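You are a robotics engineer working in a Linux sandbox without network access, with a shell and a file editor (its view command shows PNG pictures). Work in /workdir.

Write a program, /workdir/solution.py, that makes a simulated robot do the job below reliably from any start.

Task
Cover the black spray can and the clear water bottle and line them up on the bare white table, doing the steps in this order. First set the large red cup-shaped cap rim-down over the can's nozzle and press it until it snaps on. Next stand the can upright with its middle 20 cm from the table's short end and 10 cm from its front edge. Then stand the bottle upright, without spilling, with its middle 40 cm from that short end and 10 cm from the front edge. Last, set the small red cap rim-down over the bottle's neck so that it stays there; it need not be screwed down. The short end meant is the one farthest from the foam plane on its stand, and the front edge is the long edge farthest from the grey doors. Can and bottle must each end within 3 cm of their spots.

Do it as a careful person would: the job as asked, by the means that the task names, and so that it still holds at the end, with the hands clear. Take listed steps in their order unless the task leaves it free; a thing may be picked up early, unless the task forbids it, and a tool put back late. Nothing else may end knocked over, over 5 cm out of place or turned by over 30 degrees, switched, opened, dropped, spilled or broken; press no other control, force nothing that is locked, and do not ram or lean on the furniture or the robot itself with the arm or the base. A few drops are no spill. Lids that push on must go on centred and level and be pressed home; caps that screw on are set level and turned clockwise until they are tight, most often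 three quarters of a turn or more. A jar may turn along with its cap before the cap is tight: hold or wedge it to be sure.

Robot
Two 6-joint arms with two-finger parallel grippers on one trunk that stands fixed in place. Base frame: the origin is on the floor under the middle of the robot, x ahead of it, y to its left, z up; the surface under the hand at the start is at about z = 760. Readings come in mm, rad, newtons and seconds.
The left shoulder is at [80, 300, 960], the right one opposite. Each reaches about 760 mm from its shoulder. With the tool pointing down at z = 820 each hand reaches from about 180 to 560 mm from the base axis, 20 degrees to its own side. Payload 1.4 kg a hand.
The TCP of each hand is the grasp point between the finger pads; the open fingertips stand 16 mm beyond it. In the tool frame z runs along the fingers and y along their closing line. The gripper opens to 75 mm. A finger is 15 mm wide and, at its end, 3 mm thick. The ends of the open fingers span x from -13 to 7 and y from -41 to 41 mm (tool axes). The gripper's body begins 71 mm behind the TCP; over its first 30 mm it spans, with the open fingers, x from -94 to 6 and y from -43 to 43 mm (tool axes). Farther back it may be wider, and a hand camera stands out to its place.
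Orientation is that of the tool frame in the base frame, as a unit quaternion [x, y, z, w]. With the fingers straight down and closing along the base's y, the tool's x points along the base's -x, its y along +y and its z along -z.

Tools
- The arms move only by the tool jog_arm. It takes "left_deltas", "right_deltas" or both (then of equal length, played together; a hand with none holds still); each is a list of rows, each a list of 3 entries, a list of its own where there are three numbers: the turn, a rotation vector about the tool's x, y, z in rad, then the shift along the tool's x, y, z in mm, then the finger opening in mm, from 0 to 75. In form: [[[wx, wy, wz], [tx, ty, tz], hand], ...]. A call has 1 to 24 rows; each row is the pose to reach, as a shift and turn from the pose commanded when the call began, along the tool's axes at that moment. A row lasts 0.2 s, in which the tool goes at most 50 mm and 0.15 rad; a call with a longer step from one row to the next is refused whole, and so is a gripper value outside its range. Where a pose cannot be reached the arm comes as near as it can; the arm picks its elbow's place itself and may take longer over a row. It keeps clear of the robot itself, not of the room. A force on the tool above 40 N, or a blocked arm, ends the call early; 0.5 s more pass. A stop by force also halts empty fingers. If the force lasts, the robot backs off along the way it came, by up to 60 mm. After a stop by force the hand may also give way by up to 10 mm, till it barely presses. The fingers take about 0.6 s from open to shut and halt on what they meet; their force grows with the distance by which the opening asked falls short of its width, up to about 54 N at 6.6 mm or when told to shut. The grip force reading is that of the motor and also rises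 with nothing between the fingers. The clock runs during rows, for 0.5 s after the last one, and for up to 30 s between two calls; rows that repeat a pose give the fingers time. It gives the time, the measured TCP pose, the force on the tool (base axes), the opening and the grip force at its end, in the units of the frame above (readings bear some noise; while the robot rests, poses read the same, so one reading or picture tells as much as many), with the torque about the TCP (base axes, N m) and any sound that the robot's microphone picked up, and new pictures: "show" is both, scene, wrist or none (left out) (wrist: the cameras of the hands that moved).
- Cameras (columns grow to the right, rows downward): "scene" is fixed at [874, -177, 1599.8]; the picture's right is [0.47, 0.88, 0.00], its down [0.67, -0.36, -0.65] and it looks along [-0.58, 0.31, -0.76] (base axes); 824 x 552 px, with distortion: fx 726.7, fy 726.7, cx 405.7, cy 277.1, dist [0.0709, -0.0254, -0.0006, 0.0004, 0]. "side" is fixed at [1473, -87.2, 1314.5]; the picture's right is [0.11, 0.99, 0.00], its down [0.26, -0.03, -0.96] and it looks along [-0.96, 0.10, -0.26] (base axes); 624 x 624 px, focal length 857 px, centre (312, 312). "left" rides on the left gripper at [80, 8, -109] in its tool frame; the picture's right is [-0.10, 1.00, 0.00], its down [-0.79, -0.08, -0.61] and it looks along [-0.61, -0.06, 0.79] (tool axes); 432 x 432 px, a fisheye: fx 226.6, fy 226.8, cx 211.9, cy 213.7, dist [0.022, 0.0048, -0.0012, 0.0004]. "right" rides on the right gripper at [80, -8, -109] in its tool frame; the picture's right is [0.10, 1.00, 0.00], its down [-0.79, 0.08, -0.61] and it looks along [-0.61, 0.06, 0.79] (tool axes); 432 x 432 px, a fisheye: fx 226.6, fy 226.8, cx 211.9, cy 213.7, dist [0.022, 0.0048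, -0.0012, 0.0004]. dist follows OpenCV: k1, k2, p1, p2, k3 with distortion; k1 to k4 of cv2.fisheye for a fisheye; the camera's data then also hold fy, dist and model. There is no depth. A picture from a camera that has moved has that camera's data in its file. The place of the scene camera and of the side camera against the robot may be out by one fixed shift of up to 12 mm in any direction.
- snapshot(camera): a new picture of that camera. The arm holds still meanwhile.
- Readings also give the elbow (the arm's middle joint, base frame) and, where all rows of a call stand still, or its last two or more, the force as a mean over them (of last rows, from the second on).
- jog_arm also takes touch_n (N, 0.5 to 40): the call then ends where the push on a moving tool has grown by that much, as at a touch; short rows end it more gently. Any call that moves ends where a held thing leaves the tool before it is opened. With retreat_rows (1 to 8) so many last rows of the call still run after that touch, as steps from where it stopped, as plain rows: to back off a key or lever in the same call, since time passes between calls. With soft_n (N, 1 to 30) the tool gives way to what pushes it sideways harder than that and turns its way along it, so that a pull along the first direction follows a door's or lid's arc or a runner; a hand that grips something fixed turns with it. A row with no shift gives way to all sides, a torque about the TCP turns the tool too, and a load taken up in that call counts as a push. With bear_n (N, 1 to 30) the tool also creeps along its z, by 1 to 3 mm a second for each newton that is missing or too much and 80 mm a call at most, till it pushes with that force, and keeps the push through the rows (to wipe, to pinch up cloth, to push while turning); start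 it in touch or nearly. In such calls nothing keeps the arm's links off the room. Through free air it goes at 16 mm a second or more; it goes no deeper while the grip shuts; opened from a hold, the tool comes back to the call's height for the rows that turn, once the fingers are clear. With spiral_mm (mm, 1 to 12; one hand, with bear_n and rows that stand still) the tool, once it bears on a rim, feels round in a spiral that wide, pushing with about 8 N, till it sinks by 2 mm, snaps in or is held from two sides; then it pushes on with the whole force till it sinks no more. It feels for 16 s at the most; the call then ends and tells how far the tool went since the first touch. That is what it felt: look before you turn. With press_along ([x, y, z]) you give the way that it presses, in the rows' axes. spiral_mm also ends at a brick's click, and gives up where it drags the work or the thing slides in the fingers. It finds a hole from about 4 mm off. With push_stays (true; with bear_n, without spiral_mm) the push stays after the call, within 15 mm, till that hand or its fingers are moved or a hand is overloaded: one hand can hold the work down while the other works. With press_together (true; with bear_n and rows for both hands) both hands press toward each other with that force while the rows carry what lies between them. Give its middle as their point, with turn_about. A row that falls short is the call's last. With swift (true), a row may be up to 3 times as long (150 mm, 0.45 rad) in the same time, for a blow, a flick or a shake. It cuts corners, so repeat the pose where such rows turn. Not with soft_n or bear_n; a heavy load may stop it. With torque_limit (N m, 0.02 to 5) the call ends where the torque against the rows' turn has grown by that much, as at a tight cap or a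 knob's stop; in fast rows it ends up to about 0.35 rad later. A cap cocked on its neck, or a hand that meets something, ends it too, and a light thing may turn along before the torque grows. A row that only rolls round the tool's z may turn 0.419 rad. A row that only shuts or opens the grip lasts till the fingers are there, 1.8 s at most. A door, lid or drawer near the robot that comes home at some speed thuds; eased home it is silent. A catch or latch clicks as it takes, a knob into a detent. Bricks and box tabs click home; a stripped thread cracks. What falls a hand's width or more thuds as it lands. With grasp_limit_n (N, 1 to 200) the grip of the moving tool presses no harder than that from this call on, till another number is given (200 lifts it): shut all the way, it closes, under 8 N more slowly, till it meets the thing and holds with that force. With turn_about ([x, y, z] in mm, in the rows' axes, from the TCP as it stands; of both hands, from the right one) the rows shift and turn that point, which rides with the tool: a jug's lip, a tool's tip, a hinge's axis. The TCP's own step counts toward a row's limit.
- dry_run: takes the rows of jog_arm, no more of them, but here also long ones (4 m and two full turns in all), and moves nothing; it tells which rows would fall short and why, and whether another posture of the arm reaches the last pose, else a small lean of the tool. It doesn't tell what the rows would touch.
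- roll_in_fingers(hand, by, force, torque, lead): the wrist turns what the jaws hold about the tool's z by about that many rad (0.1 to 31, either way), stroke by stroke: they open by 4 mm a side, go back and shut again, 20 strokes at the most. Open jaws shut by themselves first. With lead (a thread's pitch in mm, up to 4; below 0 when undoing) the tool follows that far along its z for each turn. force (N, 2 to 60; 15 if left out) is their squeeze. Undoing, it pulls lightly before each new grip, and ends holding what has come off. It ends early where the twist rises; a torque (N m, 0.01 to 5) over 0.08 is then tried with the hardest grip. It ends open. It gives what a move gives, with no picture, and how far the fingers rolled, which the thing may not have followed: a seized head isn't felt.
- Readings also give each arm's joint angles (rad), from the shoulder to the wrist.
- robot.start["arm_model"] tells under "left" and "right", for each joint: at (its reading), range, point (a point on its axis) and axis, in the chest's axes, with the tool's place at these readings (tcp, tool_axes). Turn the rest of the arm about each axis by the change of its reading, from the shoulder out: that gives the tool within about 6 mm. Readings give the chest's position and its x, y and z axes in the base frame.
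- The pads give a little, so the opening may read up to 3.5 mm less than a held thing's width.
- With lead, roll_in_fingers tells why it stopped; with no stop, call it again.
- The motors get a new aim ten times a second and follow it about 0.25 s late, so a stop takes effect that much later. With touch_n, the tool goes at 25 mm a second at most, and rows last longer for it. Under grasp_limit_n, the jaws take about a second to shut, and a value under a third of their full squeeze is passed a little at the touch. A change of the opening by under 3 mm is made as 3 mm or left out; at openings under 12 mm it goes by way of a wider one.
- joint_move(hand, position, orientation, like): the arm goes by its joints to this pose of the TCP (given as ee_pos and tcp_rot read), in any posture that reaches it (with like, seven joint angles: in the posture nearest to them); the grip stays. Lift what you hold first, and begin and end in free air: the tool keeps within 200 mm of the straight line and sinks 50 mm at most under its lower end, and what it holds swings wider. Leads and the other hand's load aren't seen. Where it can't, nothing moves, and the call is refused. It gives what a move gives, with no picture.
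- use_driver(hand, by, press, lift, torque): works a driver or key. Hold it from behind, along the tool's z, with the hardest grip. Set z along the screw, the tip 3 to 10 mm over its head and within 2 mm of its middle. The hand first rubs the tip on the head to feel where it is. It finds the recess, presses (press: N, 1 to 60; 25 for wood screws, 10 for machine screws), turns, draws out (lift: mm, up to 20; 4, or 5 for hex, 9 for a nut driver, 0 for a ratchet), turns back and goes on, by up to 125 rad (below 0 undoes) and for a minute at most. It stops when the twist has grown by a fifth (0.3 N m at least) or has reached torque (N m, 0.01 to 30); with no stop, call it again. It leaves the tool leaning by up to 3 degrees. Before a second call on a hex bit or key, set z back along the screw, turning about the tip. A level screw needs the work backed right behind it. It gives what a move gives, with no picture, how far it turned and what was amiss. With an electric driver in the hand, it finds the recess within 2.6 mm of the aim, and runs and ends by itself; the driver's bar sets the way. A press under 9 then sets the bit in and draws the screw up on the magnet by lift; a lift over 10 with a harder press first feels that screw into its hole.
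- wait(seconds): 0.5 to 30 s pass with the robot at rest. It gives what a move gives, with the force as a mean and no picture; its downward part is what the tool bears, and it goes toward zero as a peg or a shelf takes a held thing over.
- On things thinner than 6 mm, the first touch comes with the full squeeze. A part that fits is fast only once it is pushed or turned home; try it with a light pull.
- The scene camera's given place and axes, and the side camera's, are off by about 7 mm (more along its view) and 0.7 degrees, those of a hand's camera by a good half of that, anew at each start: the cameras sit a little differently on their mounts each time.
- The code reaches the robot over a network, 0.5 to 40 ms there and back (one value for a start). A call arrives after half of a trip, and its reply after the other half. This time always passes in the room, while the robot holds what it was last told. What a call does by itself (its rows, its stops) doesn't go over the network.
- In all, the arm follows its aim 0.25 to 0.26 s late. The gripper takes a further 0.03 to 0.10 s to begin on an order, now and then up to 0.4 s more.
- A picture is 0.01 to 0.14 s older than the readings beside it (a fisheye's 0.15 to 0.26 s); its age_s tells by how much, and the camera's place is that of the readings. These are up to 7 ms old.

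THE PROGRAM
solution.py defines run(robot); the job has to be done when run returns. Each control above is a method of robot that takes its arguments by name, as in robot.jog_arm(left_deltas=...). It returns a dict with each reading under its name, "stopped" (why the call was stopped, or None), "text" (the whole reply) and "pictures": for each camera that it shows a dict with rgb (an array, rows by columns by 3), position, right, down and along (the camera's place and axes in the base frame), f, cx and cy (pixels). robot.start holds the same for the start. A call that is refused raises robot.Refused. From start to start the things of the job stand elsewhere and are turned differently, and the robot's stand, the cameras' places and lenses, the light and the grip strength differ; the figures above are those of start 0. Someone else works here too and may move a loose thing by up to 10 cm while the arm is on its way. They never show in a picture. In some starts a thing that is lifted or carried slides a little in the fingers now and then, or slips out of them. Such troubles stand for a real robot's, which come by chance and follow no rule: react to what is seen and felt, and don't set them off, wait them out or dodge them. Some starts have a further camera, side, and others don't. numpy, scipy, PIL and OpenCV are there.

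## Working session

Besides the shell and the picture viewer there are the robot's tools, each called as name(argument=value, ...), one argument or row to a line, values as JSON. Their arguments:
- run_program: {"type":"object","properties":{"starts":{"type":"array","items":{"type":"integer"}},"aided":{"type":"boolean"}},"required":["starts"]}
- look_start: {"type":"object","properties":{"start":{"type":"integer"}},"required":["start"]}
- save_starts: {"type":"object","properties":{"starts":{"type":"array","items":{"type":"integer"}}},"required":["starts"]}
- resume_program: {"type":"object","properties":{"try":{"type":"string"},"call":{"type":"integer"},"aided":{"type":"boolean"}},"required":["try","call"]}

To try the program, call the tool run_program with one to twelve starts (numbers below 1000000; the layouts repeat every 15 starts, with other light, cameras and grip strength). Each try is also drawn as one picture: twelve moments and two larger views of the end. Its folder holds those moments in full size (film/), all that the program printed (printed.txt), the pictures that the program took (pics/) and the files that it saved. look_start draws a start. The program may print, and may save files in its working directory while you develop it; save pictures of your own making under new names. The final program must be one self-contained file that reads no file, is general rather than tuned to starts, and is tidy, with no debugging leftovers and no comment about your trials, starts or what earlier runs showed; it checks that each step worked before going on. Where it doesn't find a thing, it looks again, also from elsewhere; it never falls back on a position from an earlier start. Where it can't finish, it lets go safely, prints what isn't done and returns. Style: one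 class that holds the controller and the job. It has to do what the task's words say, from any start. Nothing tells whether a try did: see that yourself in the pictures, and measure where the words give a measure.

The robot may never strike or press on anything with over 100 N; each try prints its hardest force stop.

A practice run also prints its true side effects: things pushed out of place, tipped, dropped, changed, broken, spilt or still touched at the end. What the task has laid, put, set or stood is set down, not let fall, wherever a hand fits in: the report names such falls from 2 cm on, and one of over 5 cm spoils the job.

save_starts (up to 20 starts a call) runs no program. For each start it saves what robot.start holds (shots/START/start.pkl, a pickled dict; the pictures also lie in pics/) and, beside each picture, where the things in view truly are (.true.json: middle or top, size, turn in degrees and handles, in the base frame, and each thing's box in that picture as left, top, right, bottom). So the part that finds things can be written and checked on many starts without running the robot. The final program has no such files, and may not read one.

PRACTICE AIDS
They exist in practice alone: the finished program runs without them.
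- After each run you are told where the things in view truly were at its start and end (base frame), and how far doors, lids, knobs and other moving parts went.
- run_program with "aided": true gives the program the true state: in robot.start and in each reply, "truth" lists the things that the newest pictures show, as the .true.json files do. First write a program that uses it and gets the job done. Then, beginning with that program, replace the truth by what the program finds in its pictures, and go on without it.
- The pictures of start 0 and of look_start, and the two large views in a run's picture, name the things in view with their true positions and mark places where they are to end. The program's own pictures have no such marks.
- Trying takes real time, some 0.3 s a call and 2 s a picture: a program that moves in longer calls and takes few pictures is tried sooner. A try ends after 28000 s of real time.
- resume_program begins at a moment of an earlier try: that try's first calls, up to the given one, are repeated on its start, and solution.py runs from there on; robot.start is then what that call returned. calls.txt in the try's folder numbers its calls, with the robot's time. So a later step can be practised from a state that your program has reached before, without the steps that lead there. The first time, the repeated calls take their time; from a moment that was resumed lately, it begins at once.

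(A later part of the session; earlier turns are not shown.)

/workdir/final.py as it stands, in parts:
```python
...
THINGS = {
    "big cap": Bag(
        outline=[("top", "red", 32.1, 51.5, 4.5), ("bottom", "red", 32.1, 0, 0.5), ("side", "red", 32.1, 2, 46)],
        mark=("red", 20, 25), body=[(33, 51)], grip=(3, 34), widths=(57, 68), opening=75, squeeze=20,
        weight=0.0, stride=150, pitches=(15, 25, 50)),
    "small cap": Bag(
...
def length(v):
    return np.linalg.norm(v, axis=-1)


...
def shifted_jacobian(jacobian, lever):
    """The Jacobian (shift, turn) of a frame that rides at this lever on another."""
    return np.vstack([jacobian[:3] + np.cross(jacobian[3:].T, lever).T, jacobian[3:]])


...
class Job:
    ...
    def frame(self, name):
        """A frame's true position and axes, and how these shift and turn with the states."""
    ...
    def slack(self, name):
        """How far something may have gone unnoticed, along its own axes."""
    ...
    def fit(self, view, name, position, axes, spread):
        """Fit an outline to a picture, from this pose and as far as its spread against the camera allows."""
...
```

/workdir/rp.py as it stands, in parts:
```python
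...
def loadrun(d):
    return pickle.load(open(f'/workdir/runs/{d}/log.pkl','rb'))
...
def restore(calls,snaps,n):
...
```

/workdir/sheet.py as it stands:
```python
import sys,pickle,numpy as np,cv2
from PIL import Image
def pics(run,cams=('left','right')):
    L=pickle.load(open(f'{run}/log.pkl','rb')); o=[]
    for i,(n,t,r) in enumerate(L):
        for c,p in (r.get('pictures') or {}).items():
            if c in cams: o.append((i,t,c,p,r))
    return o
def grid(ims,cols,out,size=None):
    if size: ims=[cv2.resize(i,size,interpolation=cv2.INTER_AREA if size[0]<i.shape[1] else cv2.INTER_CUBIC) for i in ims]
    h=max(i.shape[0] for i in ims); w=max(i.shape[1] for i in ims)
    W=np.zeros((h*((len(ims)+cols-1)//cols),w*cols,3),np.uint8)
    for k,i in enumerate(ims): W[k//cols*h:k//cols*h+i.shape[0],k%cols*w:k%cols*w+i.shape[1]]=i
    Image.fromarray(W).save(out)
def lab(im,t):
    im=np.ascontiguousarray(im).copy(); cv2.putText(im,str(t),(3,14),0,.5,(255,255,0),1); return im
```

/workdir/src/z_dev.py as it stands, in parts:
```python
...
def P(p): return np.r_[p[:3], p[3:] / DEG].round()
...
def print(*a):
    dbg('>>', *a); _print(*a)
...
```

View /workdir/v/a.png

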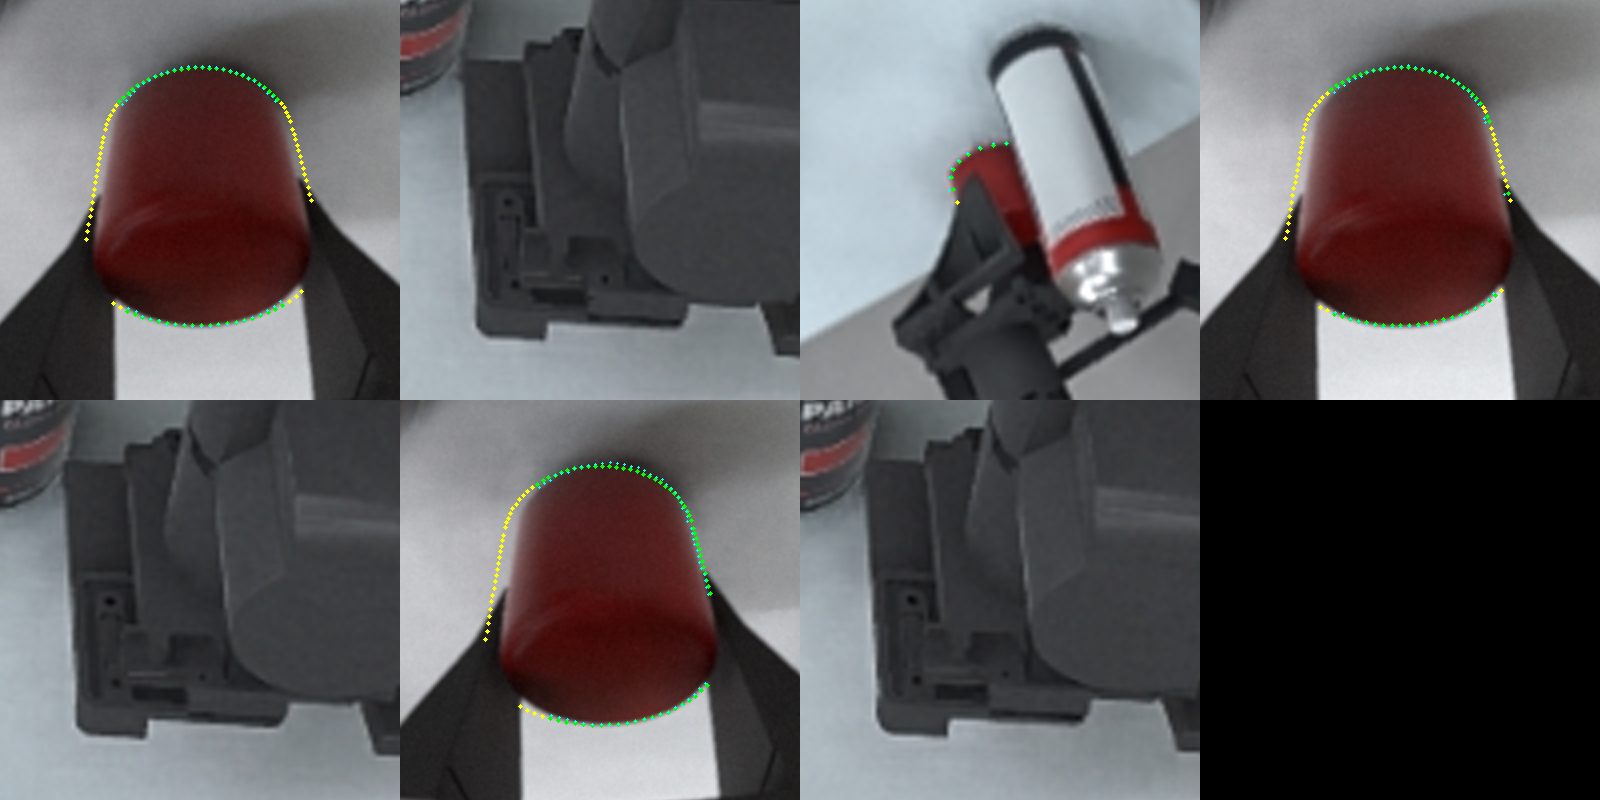

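```bash
cd /workdir; cat > t15.py <<'E'
from rp import *
import glob,os,sys
from multiprocessing import Pool
def one(d):
    out=[]
    try: calls,snaps=loadrun(d)
    except Exception as e: return out
    for s in snaps:
        try: j,m=restore(calls,[s],s[0])
        except Exception as e: continue
        for hand,arm in j.arms.items():
            if not arm.held: continue
            for v in j.views:
                if v.name!=hand: continue
                name=arm.held
                p,R,J=j.frame(name); rel=J-shifted_jacobian(v.jacobian,p-v.position); sl=np.kron(np.eye(2),R)*j.slack(name)
                f=j.fit(v,name,p,R,rel@j.covariance@rel.T+sl@sl.T)
                out.append((d,m,name,*( (f.share,f.quality,f.vivid,f.hits,length(f.position-p),p[2]) if f else (0,0,0,0,0,p[2]))))
    return out
ds=[os.path.basename(p) for p in sorted(glob.glob('runs/02[1-5]_*'))]
with Pool(os.cpu_count()) as P: R=sum(P.map(one,ds),[])
pickle.dump(R,open('t15.pkl','wb'))
for name in THINGS:
    q=np.array([r[4] for r in R if r[2]==name]); print(name,len(q),np.histogram(q,[0,.01,.2,.3,.4,.45,.5,.6,.7,.8,1.01])[0])
for r in R:
    if r[2] in('big cap','small cap') and r[4]<0.6: print(r[:3],np.round(r[3:],2))
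E
nproc; time OMP_NUM_THREADS=1 python t15.py 2>&1 | tail -70
```

```text
2
big cap 314 [  0   0   0   1   1   5  33 145  40  89]
small cap 403 [  0   0   0   0   0   0   3   1   8 391]
can 191 [  0   0   0   1   0   0   1   3   8 178]
bottle 122 [  0   0   0   0   0   0   0   0   2 120]
('021_start111117', 39, 'big cap') [  0.81   0.58   0.58  56.     3.73 765.61]
('021_start111117', 51, 'big cap') [  0.9    0.59   0.59  58.     1.68 957.44]
('021_start111117', 52, 'big cap') [  0.9    0.58   0.58  56.     1.33 957.77]
('021_start120', 37, 'big cap') [  0.87   0.59   0.59  57.     3.68 993.89]
('021_start120', 43, 'big cap') [  0.87   0.6    0.6   59.     1.25 961.3 ]
('021_start121', 46, 'big cap') [  0.89   0.6    0.6   58.     0.92 961.7 ]
('021_start121', 220, 'small cap') [   0.61    0.55    0.55   26.      0.28 1099.35]
('021_start128', 91, 'big cap') [  0.88   0.6    0.6   55.     3.65 997.31]
('021_start128', 94, 'big cap') [  0.88   0.5    0.5   46.     3.46 974.32]
('021_start128', 97, 'big cap') [  0.87   0.58   0.58  53.     2.97 960.69]
('021_start128', 98, 'big cap') [  0.87   0.59   0.59  56.     2.85 960.67]
('021_start222222', 41, 'big cap') [  0.83   0.55   0.55  53.     3.62 766.82]
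('021_start222222', 50, 'big cap') [  0.87   0.58   0.58  56.     0.89 993.97]
('021_start222222', 53, 'big cap') [  0.87   0.5    0.5   49.     1.5  957.01]
('021_start222222', 54, 'big cap') [  0.88   0.58   0.58  57.     1.36 956.74]
('021_start555559', 109, 'big cap') [  0.76   0.57   0.57  50.     6.44 962.97]
('021_start555559', 110, 'big cap') [  0.75   0.55   0.55  48.     5.95 963.23]
('021_start666668', 96, 'big cap') [  0.77   0.47   0.47  45.     1.73 964.65]
('021_start666668', 97, 'big cap') [  0.77   0.47   0.47  45.     0.92 964.69]
('021_start777776', 93, 'big cap') [  0.82   0.59   0.59  58.     3.07 979.98]
('021_start777776', 97, 'big cap') [  0.83   0.57   0.57  52.     3.86 958.89]
('022_start800100', 51, 'big cap') [  0.89   0.6    0.6   58.     1.5  958.83]
('022_start800101', 213, 'small cap') [   0.67    0.57    0.57   32.      1.79 1098.88]
('022_start800103', 104, 'big cap') [  0.8    0.54   0.54  56.     2.53 959.79]
('022_start800103', 105, 'big cap') [  0.79   0.58   0.58  58.     1.83 959.85]
('022_start800105', 100, 'big cap') [  0.82   0.54   0.54  52.     2.95 959.77]
('022_start800105', 101, 'big cap') [  0.82   0.57   0.57  52.     3.43 959.9 ]
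('022_start800106', 34, 'big cap') [  0.86   0.59   0.59  58.     3.62 833.36]
('022_start800106', 37, 'big cap') [  0.87   0.58   0.58  56.     3.99 899.25]
('022_start800106', 46, 'big cap') [  0.78   0.51   0.51  50.     4.98 960.8 ]
('022_start800106', 47, 'big cap') [  0.78   0.52   0.52  50.     3.07 960.76]
('022_start800107', 87, 'big cap') [  0.83   0.49   0.49  46.     2.64 961.42]
('022_start800107', 88, 'big cap') [  0.83   0.48   0.48  44.     4.01 961.46]
('022_start800108', 101, 'big cap') [  0.83   0.57   0.57  52.     2.27 963.76]
('022_start800109', 38, 'big cap') [  0.83   0.54   0.54  55.     3.01 763.04]
('022_start800109', 46, 'big cap') [  0.78   0.55   0.55  54.     4.65 917.13]
('022_start800109', 49, 'big cap') [  0.75   0.54   0.54  56.     4.35 992.37]
('022_start800109', 52, 'big cap') [  0.82   0.4    0.4   39.     5.35 974.88]
('022_start800109', 55, 'big cap') [  0.78   0.5    0.5   50.     4.95 961.69]
('025_start71037', 35, 'big cap') [  0.83   0.54   0.54  53.     2.39 765.52]
('025_start71037', 74, 'big cap') [  0.82   0.52   0.52  51.     2.25 765.26]
('025_start71037', 114, 'big cap') [  0.82   0.44   0.44  41.     1.58 768.48]
('025_start71037', 376, 'small cap') [   0.66    0.59    0.59   30.      0.37 1099.93]
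real	1m53.553s
user	3m33.384s
sys	0m3.382s
```

```bash
cd /workdir; cat src/a_head.py src/e_motion.py
```

```text
"""Cap the spray can and the water bottle and line them up on the table.

The outlines of the things, of the table's edges and of the fingers are fitted in
the pictures. One Kalman filter turns these fits into the places of the things and
into the errors of the cameras and of the arms. The arms are soft, so every load
that they carry or press with is fed forward as an offset of the commanded pose.
Units are mm, rad and N, in the robot's base frame.
"""
from itertools import product
from types import SimpleNamespace as Bag

import cv2
import numpy as np
from scipy.sparse.csgraph import dijkstra
from scipy.spatial import ConvexHull
from scipy.spatial.transform import Rotation

DEG = np.pi / 180
UP = np.array([0.0, 0.0, 1.0])
TOOL_DOWN = np.diag([-1.0, 1.0, -1.0])
HANDS = ("left", "right")
TABLE_Z = 760.0

# The job: (from the front edge, from the short end), and where the caps' rims come to sit.
SPOTS = {"can": (100, 200), "bottle": (100, 400)}
BIG_CAP_SEAT = 147.0
SMALL_CAP_SEAT = 228.0
CAN_TOP = 179.0
BOTTLE_TOP = 243.0
PRESS = 17.0  # the force that the arm must be able to put on the big cap
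LIFT = 14.0  # how high things are carried
APPROACH = 70.0  # the length of the straight way into a grip
STRIDE = 110.0  # how far a hand goes towards the things between two looks at them
REST_VIEW = (35, 12)  # the pitch and the inward turn (degrees) of a hand at rest
OTHER_VIEWS = ((45, 45), (30, -10), (60, 25))
WORK_AREA = (150.0, -860.0)  # in y, from the short end: the wall lies beyond the one, other things beyond the other
SEARCH_GRID = range(120, 900, 7), range(-557, 500, 7)  # the x and y at which things are looked for
WORK_ROUNDS, CLEARING_ROUNDS = 20, 3  # how often a step is begun, and then the hands are cleared, before giving up

# The arms.
STIFFNESS = np.array([80.0, 80.0, 80.0, 10.0, 10.0, 10.0])  # N m / rad
FRICTION_LAG = np.array([3.0, 7.0, 5.0, 5.0, 4.0, 4.0]) / 1000  # rad
MAX_OFFSET = 97.0  # the most by which a command may lead the tool
STEADY_OFFSET = 57.0  # with a longer lead, an arm that stands still may be stopped as blocked
BEAM_FRONT, BEAM_TOP, MAST_RADIUS = 175.0, 865.0, 35.0  # the trunk
ROW_TIME = 0.2
RED_BLUR = 0.45  # px by which blur eats into a red outline
HAND_WANDER = np.array([0.8, 0.8, 0.8, 0.002, 0.002, 0.003])  # what the model of the arm's errors misses

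# Spheres (x, y, z, radius) that cover the hand, in tool axes. A finger's y counts from its pad.
FINGER_SPHERES = np.array([(-2, -2, 7, 10), (-8, -4, -10, 16), (-28, 2, -18, 12), (-6, 7, -32, 15), (-32, 7, -34, 15),
                           (-58, 6, -38, 14), (-8, 12, -55, 18), (-40, 12, -55, 18), (-68, 8, -54, 16),
                           (-86, 6, -58, 13)], float)
HAND_SPHERES = np.array([(-20, 20, -85, 28), (-20, -20, -85, 28), (-68, 20, -85, 28), (-68, -20, -85, 28),
                         (-44, 0, -130, 34), (-45, 0, -175, 42), (-100, 0, -185, 46), (30, 0, -135, 24),
                         (84, 0, -120, 33)], float)
FINGER_COUNT = 2 * len(FINGER_SPHERES)
# The corners of a finger, and the straight pieces of its outline as its hand's camera sees it.
FINGER_CORNERS = np.array([(8, 0, 17), (-9, 0, 17), (8, 4, 17), (-9, 4, 17), (8, 0, -62), (-66, 0, -62),
                           (8, 29, -55), (-60, 22, -62)], float)
FINGER_LINES = np.array([[(-9.5, -0.9, 10), (-38.3, 0.2, -26)], [(7.7, 2.4, 11), (7.6, 5.6, -7)],
                         [(7.1, 9.9, -18), (6.7, 21.1, -44)]])

# The things. Heights count from their feet.
#   outline: (kind, colour, radius, height, rounding); a "side" has two heights instead
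#   mark:    (colour, radius, height) of a patch to look for
#   body:    (radius, top) of the cylinders that cover it
#   grip:    (depth beyond the TCP, height) of the point on its axis at which it is held
#   stride:  how far it is carried between two checks of the grip
THINGS = {
    "big cap": Bag(
        outline=[("top", "red", 32.1, 51.5, 4.5), ("bottom", "red", 32.1, 0, 0.5), ("side", "red", 32.1, 2, 46)],
        mark=("red", 20, 25), body=[(33, 51)], grip=(3, 34), widths=(57, 68), opening=75, squeeze=20,
        weight=0.0, stride=150, pitches=(15, 25, 50)),
    "small cap": Bag(
        outline=[("top", "red", 17, 22.4, 1.4), ("bottom", "red", 17, 0, 0.5), ("side", "red", 17, 1, 20)],
        mark=("red", 8, 11), body=[(17.5, 22)], grip=(8, 14.5), widths=(29, 37), opening=56, squeeze=15,
        weight=0.0, stride=150, pitches=(15, 30, 45)),
    "can": Bag(
        outline=[("upper", "red", 31.9, 144.8, 0), ("side", "red", 31.9, 133, 143),
                 ("lower", "dark", 32.1, 4.1, 0), ("side", "dark", 32.1, 5, 14)],
        mark=("red", 31, 138), body=[(33, 155), (18, CAN_TOP)], grip=(0, 130), widths=(60, 69), opening=75,
        squeeze=30, weight=3.9, stride=40, pitches=(30, 45, 75)),
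    "bottle": Bag(
        outline=[("upper", "teal", 37.9, 139.2, 0), ("side", "teal", 37.9, 128, 137),
                 ("lower", "dark", 38.2, 22.6, 0), ("side", "dark", 38.2, 24, 31)],
        mark=("teal", 38, 133), body=[(38.5, 170), (31, 190), (18, BOTTLE_TOP)], grip=(0, 235), widths=(24, 36),
        opening=56, squeeze=200, weight=6.8, stride=150, pitches=(40, 55, 80)),
}
NECK_RING = [("upper", "red", 17.4, 222.9, 1.6), ("lower", "red", 17.4, 218.3, 0.5),
             ("side", "red", 17.4, 219.3, 222.3)]
NECK_RING_SCALE = 0.62  # px a mm; from farther away the bottle's thin ring does not show
CAPPED_CAN = Bag(
    outline=[("top", "red", 32.1, BIG_CAP_SEAT + 51.5, 4.5), ("side", "red", 32.1, 150, 193)]
    + THINGS["can"].outline[1:],
    mark=("red", 20, 170), body=[(33, BIG_CAP_SEAT + 51)], grip=(3, BIG_CAP_SEAT + 28), widths=(57, 68), opening=75,
    squeeze=30, weight=4.0, stride=40, pitches=(20, 35, 70))

# The robot stands at the table's front edge, with the short end meant to its left. For each edge: the
# stretch in which a point of it is looked for, its outward direction, and how much of it is used.
EDGES = {
    "front edge": Bag(between=((120, -80), (450, -80)), outward=180 * DEG, half_length=310),
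    "short end": Bag(between=((670, 220), (670, 520)), outward=90 * DEG, half_length=230),
}
EDGE_ROUNDING = 10.0

    # ------------------------------------------------------------------------------------- moving

    def joints_for(self, hand, poses, load):
        """The joint readings at which the hand truly has these poses."""
        arm = self.arms[hand]
        base, base_axes, _ = self.frame(hand + " base")
        shift, turn = self.placement(hand)
        axes = tool_axes(poses) @ turn.T
        q = inverse(arm, (poses[..., :3] - axes @ shift - base) @ base_axes + arm.home, base_axes.T @ axes)
        return q - self.joint_errors(arm, q, load)

    def bearable(self, arm, q, load):
        """The load, cut down to what can be fed forward in this posture."""
        per_newton = compliance(arm, q)
        return np.clip(load, -MAX_OFFSET / per_newton, (MAX_OFFSET - LIFT - 4) / per_newton)

    def take_readings(self, reply):
        for hand, arm in self.arms.items():
            before = as_pose(*arm.read)
            self.read_arm(hand, reply)
            self.let_wander(hand, pose_distance(as_pose(*arm.read), before))

    def take_charge(self, hand):
        """Command the pose that the hand has, so that the commanded pose is known."""
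        arm = self.arms[hand]
        arm.command, arm.aim, arm.trim, arm.load = arm.read, arm.q, np.zeros(6), 0.0
        arm.pose = as_pose(*self.frame(hand)[:2])
        self.take_readings(self.robot.joint_move(hand=hand, position=arm.read[0].tolist(),
                                                 orientation=Rotation.from_matrix(arm.read[1]).as_quat().tolist()))

    def send(self, hand, commands, **options):
        """Play these joint commands, one a row, and let the arm come to rest. Returns what was heard.

        A stop that comes of a large load only takes the load off; any other is a trouble.
        """
        arm, heard = self.arms[hand], ""
        positions, axes, _, _ = forward(arm, np.vstack([commands, commands[-1], commands[-1]]))
        for first in range(0, len(positions), 24):
            origin, origin_axes = arm.command
            part = list(zip(positions[first:first + 24], axes[first:first + 24]))
            rows = [[rotation_vector(origin_axes.T @ turn).tolist(), ((place - origin) @ origin_axes).tolist(),
                     arm.opening] for place, turn in part]
            try:
                reply = self.robot.jog_arm(**{hand + "_deltas": rows}, **options)
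                arm.command, heard, trouble = part[-1], heard + str(reply.get("heard") or ""), reply["stopped"]
                self.take_readings(reply)
            except self.robot.Refused as refusal:
                trouble = refusal
            if trouble:
                strained = abs(arm.load) * compliance(arm, arm.aim) > STEADY_OFFSET - 15
                self.take_charge(hand)
                if strained and "blocked" in str(trouble):
                    break
                raise RuntimeError(f"{hand} arm: {trouble}")
        return heard

    def glide(self, hand, pose, load=None, speed=180):
        """Go straight to a pose, easing in and out, while the load changes to this one."""
        arm = self.arms[hand]
        load = arm.load if load is None else load
        start = self.joints_for(hand, arm.pose, arm.load)
        span = max(pose_distance(pose, arm.pose) + 400 * np.abs(arm.aim - start).max(),
                   abs(load - arm.load) * compliance(arm, start))
        share = np.linspace(0, 1, int(1.5 * span / speed / ROW_TIME) + 2)[1:]
        share = share ** 2 * (3 - 2 * share)
        loads = arm.load + share * (load - arm.load)
        aims = self.joints_for(hand, arm.pose + share[:, None] * (pose - arm.pose), loads)
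        aims += (1 - share[:, None]) * (arm.aim - start)
        if joint_room(arm, aims).min() < min(0, joint_room(arm, arm.aim)):
            raise RuntimeError(f"the {hand} arm cannot reach")
        trims = []
        for step in np.diff(aims, axis=0, prepend=[arm.aim]):
            # Friction holds each joint back, so its command leads it in the way that it goes.
            arm.trim = arm.trim + (np.sign(step) * FRICTION_LAG - arm.trim) * (1 - np.exp(-np.abs(step) / 0.03))
            trims.append(arm.trim)
        loads = self.bearable(arm, aims, loads)
        arm.pose, arm.aim, arm.load = pose, aims[-1], float(loads[-1])
        return self.send(hand, aims + trims + loads[:, None] * levers(arm, aims) / STIFFNESS)

    def set_fingers(self, hand, opening, **options):
        arm = self.arms[hand]
        arm.opening = opening
        self.send(hand, (arm.aim + arm.trim + arm.load * levers(arm, arm.aim) / STIFFNESS)[None], **options)

    def felt_load(self, hand):
        """The downward force on the hand, going by how far the joints trail their commands."""
        arm = self.arms[hand]
        torques, per_newton = STIFFNESS * (arm.aim - arm.q), levers(arm, arm.q)
        weights = per_newton / (STIFFNESS * FRICTION_LAG) ** 2
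        return arm.load + (weights @ torques) / (weights @ per_newton)

    def settle(self, hand, pose, tolerance, speed=120, weight=0.0):
        """Go to a pose, bearing about this weight, and correct until the hand is there."""
        arm = self.arms[hand]
        self.glide(hand, pose, arm.load or weight, speed)
        for _ in range(7):
            miss = length(self.foot(hand) - pose[:3])
            lead = length(arm.command[0] - arm.read[0])
            if miss < tolerance or lead + miss > STEADY_OFFSET or (weight and not arm.load):
                break
            load = max(self.felt_load(hand), 0) if weight else arm.load
            left_over = arm.aim - arm.q - (load - arm.load) * levers(arm, arm.q) / STIFFNESS
            arm.trim = np.clip(arm.trim + 0.7 * left_over, -4 * FRICTION_LAG, 4 * FRICTION_LAG)
            self.glide(hand, pose, load, speed)

    # ----------------------------------------------------------------------------------- planning

    def corner(self):
        """The table's corner, and the ways from it along the short end and along the front edge."""
        (front, front_axes, _), (end, end_axes, _) = (self.frame(name) for name in EDGES)
        inward = -np.array([front_axes[:2, 0], end_axes[:2, 0]])
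        return np.linalg.solve(inward, [inward[0] @ front[:2], inward[1] @ end[:2]]), np.linalg.inv(inward).T

    def on_table(self, from_front, from_end):
        corner, ways = self.corner()
        return np.r_[corner + from_front * ways[0] + from_end * ways[1], TABLE_Z]

    def gaps(self, hand, poses, opening, layout, held=None, touching=()):
        """The room (mm) round the arm at each pose. Fingers and a held thing may meet what is `touching`."""
        arm, axes = self.arms[hand], tool_axes(poses)
        centres, radii = arm_spheres(arm, inverse(arm, poses[..., :3], axes), opening)
        x, y, z = np.moveaxis(centres, -1, 0)
        in_hand = slice(0, FINGER_COUNT + len(HAND_SPHERES))
        end = self.foot("short end")[1]
        gaps = [(z - radii - TABLE_Z)[..., FINGER_COUNT:] * 2, end + WORK_AREA[0] - y - radii,
                np.maximum(y - end - WORK_AREA[1], z - TABLE_Z - 160) - radii,
                (np.maximum(x - BEAM_FRONT, z - BEAM_TOP) - radii)[..., in_hand], np.hypot(x, y) - MAST_RADIUS - radii,
                length(centres[..., in_hand.stop - 1, None, :] - centres[..., -4:, :]) - 80]
        for name, foot in layout.items():
            for radius, top in self.things[name].body:
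                aside, above = np.hypot(x - foot[0], y - foot[1]) - radius, z - foot[2] - top
                gap = np.hypot(aside.clip(0), above.clip(0)) + np.maximum(aside, above).clip(max=0) - radii
                gaps.append(gap[..., FINGER_COUNT if name in touching else 0:])
                if held and name not in touching:
                    depth, height = self.things[held].grip
                    low = poses[..., :3] + depth * axes[..., 2] - height * UP
                    aside = length((low - foot)[..., :2]) - radius - self.things[held].body[0][0]
                    gaps.append(np.maximum(aside, low[..., 2] - foot[2] - top)[..., None])
        other = self.arms[other_hand(hand)]
        others, other_radii = arm_spheres(other, inverse(other, other.pose[:3], tool_axes(other.pose)), other.width)
        gaps.append((length(centres[..., None, :] - others[::2]) - other_radii[::2] - 15).min(-1) - radii)
        return np.concatenate(gaps, -1).min(-1)

    def reaches(self, hand, poses, load, room=0.05):
        arm = self.arms[hand]
        q = self.joints_for(hand, poses, load)
        loaded = q + self.bearable(arm, q, load)[..., None] * levers(arm, q) / STIFFNESS
        return np.minimum(joint_room(arm, q), joint_room(arm, loaded) + room / 2) > room

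    def bearing(self, hand, position):
        offset = position - self.arms[hand].base
        return np.arctan2(offset[..., 1], offset[..., 0])

    def route(self, hand, start, goal, opening, layout, held=None):
        """Poses that lead to the goal with room to spare, if there are any. Can and bottle are kept low."""
        if held in SPOTS:
            detours = product((0, 0.5, 1), range(-160, 161, 80), range(-160, 161, 80), [0], [0])
        else:
            detours = [*product((0, 0.5, 1), (0, -80, -160), [0], (60, 130, 200, 270, 330), [0]),
                       *product((0, 1), (0, -60), [0], (70, 150), [20 * DEG]),
                       *product([0], (-50, 0, 50), (-50, 0, 50), [25], [0])]
        vias, bearings = [], self.bearing(hand, np.array([start[:3], goal[:3]]))
        for share, *shift, pitch in detours:
            via = start + share * (goal - start) + [*shift, 0, 0, pitch]
            via[3] += self.bearing(hand, via[:3]) - bearings @ [1 - share, share]
            vias.append(via)
        nodes = np.array([start, goal, *[via for via in vias if via[2] < TABLE_Z + 400]])
        load = self.things[held].weight if held else 0.0
        room = self.gaps(hand, nodes, opening, layout, held)
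        usable = (room > 12) & self.reaches(hand, nodes, load) | (np.arange(len(nodes)) < 2)
        nodes, least = nodes[usable], np.minimum(room[usable] - 2, 10)
        cost = 1.3 * pose_distance(nodes[:, None], nodes) + 60
        checked = set()
        while True:
            total, previous = dijkstra(cost, indices=0, return_predecessors=True)
            if total[1] > 1e5:
                return []
            path = [1]
            while path[0] != 0:
                path.insert(0, previous[path[0]])
            legs = [leg for leg in zip(path, path[1:]) if leg not in checked]
            if not legs:
                return list(nodes[path[1:]])
            for i, j in legs:
                span = pose_distance(nodes[i], nodes[j])
                line = np.linspace(nodes[i], nodes[j], int(span / 14) + 3)
                room = self.gaps(hand, line, opening, layout, held)
                passable = room.min() > min(least[i], least[j]) and self.reaches(hand, line[1:], load, 0.015).all()
                cost[i, j] = cost[j, i] = span * np.mean(1.3 + (45 / room.clip(6)) ** 2) + 60 if passable else 1e6
                checked |= {(i, j), (j, i)}

    def travel(self, hand, goal, opening=None, watchful=True):
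        """Go to a pose by a free way; if watchful, in strides between which the table is looked at."""
        arm, layout = self.arms[hand], self.layout()
        arm.opening = arm.opening if opening is None else opening
        route = self.route(hand, arm.pose, goal, max(arm.width, arm.opening), layout, arm.held)
        if not route:
            raise RuntimeError(f"no free way for the {hand} hand")
        for end in route:
            for pose in strides(arm.pose, end, STRIDE if watchful else np.inf):
                self.glide(hand, pose, speed=130 if arm.held else 190)
                self.check_grip(hand)
                if watchful:
                    self.check_places(layout, gone=self.look(hand, "scene"))

    def park(self, hand, pitch=REST_VIEW[0], inward=REST_VIEW[1]):
        """Bring a hand up over the table's front, where its camera has a view of the work."""
        turn = -inward * DEG if hand == "left" else inward * DEG
        place = self.arms[hand].base[:2] + 250 * np.array([np.cos(turn), np.sin(turn)])
        pose = np.r_[place, TABLE_Z + 330, turn, 0, pitch * DEG]
        if pose_distance(self.arms[hand].pose, pose) > 1:
            self.travel(hand, pose, watchful=False)

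    def rate_holds(self, hand, name, foot, layout, load, rise, support=None):
        """Poses, by pitch and heading, that hold a thing standing at this place, and what each one costs."""
        thing = self.things[name]
        lowest, best, highest = thing.pitches
        pitch, swing = np.meshgrid(np.arange(lowest, highest + 1, 5), np.arange(-60, 61, 15), indexing="ij")
        poses = np.zeros(pitch.shape + (6,))
        poses[..., :3] = foot + thing.grip[1] * UP
        poses[..., 3], poses[..., 5] = self.bearing(hand, foot) + swing * DEG, pitch * DEG
        poses = backed_off(poses, thing.grip[0])
        way_in = np.array([backed_off(poses, distance) for distance in (0, APPROACH / 2, APPROACH)])
        way_up = np.array([poses, raised(poses, rise)])
        others = {other: place for other, place in layout.items() if other != name}
        room = np.minimum(self.gaps(hand, way_in, thing.opening, {**others, name: foot}, None, (name, support)).min(0),
                          self.gaps(hand, way_up, thing.widths[1], others, name, (support,)).min(0) + 4)
        arm = self.arms[hand]
        q = self.joints_for(hand, poses, load)
        strain = abs(load) * compliance(arm, q) / MAX_OFFSET
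        usable = ((room > 8) & (strain < (1 if load < 0 else 1.3)) & self.reaches(hand, way_in, 0.0).all(0)
                  & self.reaches(hand, poses, load) & self.reaches(hand, way_up[1], thing.weight))
        cost = ((20 / room.clip(5)) ** 2 + (swing / 40) ** 2 + ((pitch - best) / 25) ** 2 + 2 * strain ** 2
                + (0.1 / joint_room(arm, q).clip(0.02)) ** 2)
        return poses, np.where(usable, cost, np.inf)

    def plan(self, name, layout, goal, load, rise, support=None):
        """The hand and the poses with which to take a thing and to put it at the goal, or None."""
        thing, options = self.things[name], []
        for hand in HANDS:
            picks, pick_costs = self.rate_holds(hand, name, layout[name], layout, thing.weight, LIFT)
            puts, put_costs = self.rate_holds(hand, name, goal, layout, load, rise, support)
            for row, (i, j) in enumerate(zip(pick_costs.argmin(1), put_costs.argmin(1))):
                cost = pick_costs[row, i] + put_costs[row, j]
                if cost < np.inf:
                    options.append(Bag(name=name, hand=hand, start=layout[name], goal=goal, pick=picks[row, i],
                                       put=puts[row, j], cost=cost))
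        others = {other: place for other, place in layout.items() if other != name}
        for option in sorted(options, key=lambda option: option.cost)[:5]:
            hand, pick, put = option.hand, option.pick, option.put
            if (self.route(hand, self.arms[hand].pose, backed_off(pick, APPROACH), thing.opening, layout)
                    and self.route(hand, raised(pick, LIFT), raised(put, rise), thing.widths[1], others, name)):
                return option
        return None

    def plan_move(self, name, layout, goal):
        return self.plan(name, layout, goal, self.things[name].weight, LIFT)

    def plan_big_cap(self, layout):
        seat = layout["can"] + BIG_CAP_SEAT * UP
        return self.plan("big cap", layout, seat, -PRESS, CAN_TOP - BIG_CAP_SEAT + 25, "can")

    def plan_can(self, layout):
        return self.plan_move("can", layout, self.on_table(*SPOTS["can"]))

    def plan_bottle(self, layout):
        """The bottle is carried by its bare neck, and on its spot it must leave room to take the small cap."""
        goal = self.on_table(*SPOTS["bottle"])
        then = None if self.bottle_is_capped() else self.plan_small_cap({**layout, "bottle": goal})
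        plan = then and self.plan_move("bottle", layout, goal)
        if plan:
            plan.cost += then.cost
        return plan

    def plan_small_cap(self, layout):
        seat = layout["bottle"] + SMALL_CAP_SEAT * UP
        return self.plan("small cap", layout, seat, -2.0, BOTTLE_TOP - SMALL_CAP_SEAT + 25, "bottle")

    def clutter(self, foot):
        """The sharpest step in brightness that the latest pictures show on the table round a place."""
        points = foot + np.array(list(product(range(-48, 49, 4), range(-48, 49, 4), [0])))
        steps = [0.0]
        for view in self.views:
            pixels, visible = project(view, points)
            if visible.all() and self.in_sight(view, None, foot, points).all():
                patch = sample(view.layers["light"], pixels.reshape(25, 25, 2))
                steps.append(np.abs(patch - cv2.GaussianBlur(patch, (0, 0), 2)).max() / view.white)
        return max(steps)

    def spare_places(self, name):
        """Bare places on the table that are none of the job's spots, the nearest and roomiest first."""
        layout, spots = self.layout(), [self.on_table(*spot) for spot in SPOTS.values()]
        places = [self.on_table(a, b) for a, b in product(range(70, 400, 45), range(80, 760, 45))]

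        def cost(place):
            room = min(length((place - foot)[:2]) for other, foot in layout.items() if other != name)
            reach = min(length((place - arm.base)[:2]) for arm in self.arms.values())
            return (0.3 * length((place - self.foot(name))[:2]) - min(room, 170) + abs(reach - 390)
                    + 2000 * max(self.clutter(place) - 0.04, 0))

        return sorted((place for place in places if self.is_vacant(name, place, 30) and place[0] > BEAM_FRONT + 70
                       and min(length(place - spot) for spot in spots) > 85), key=cost)
```

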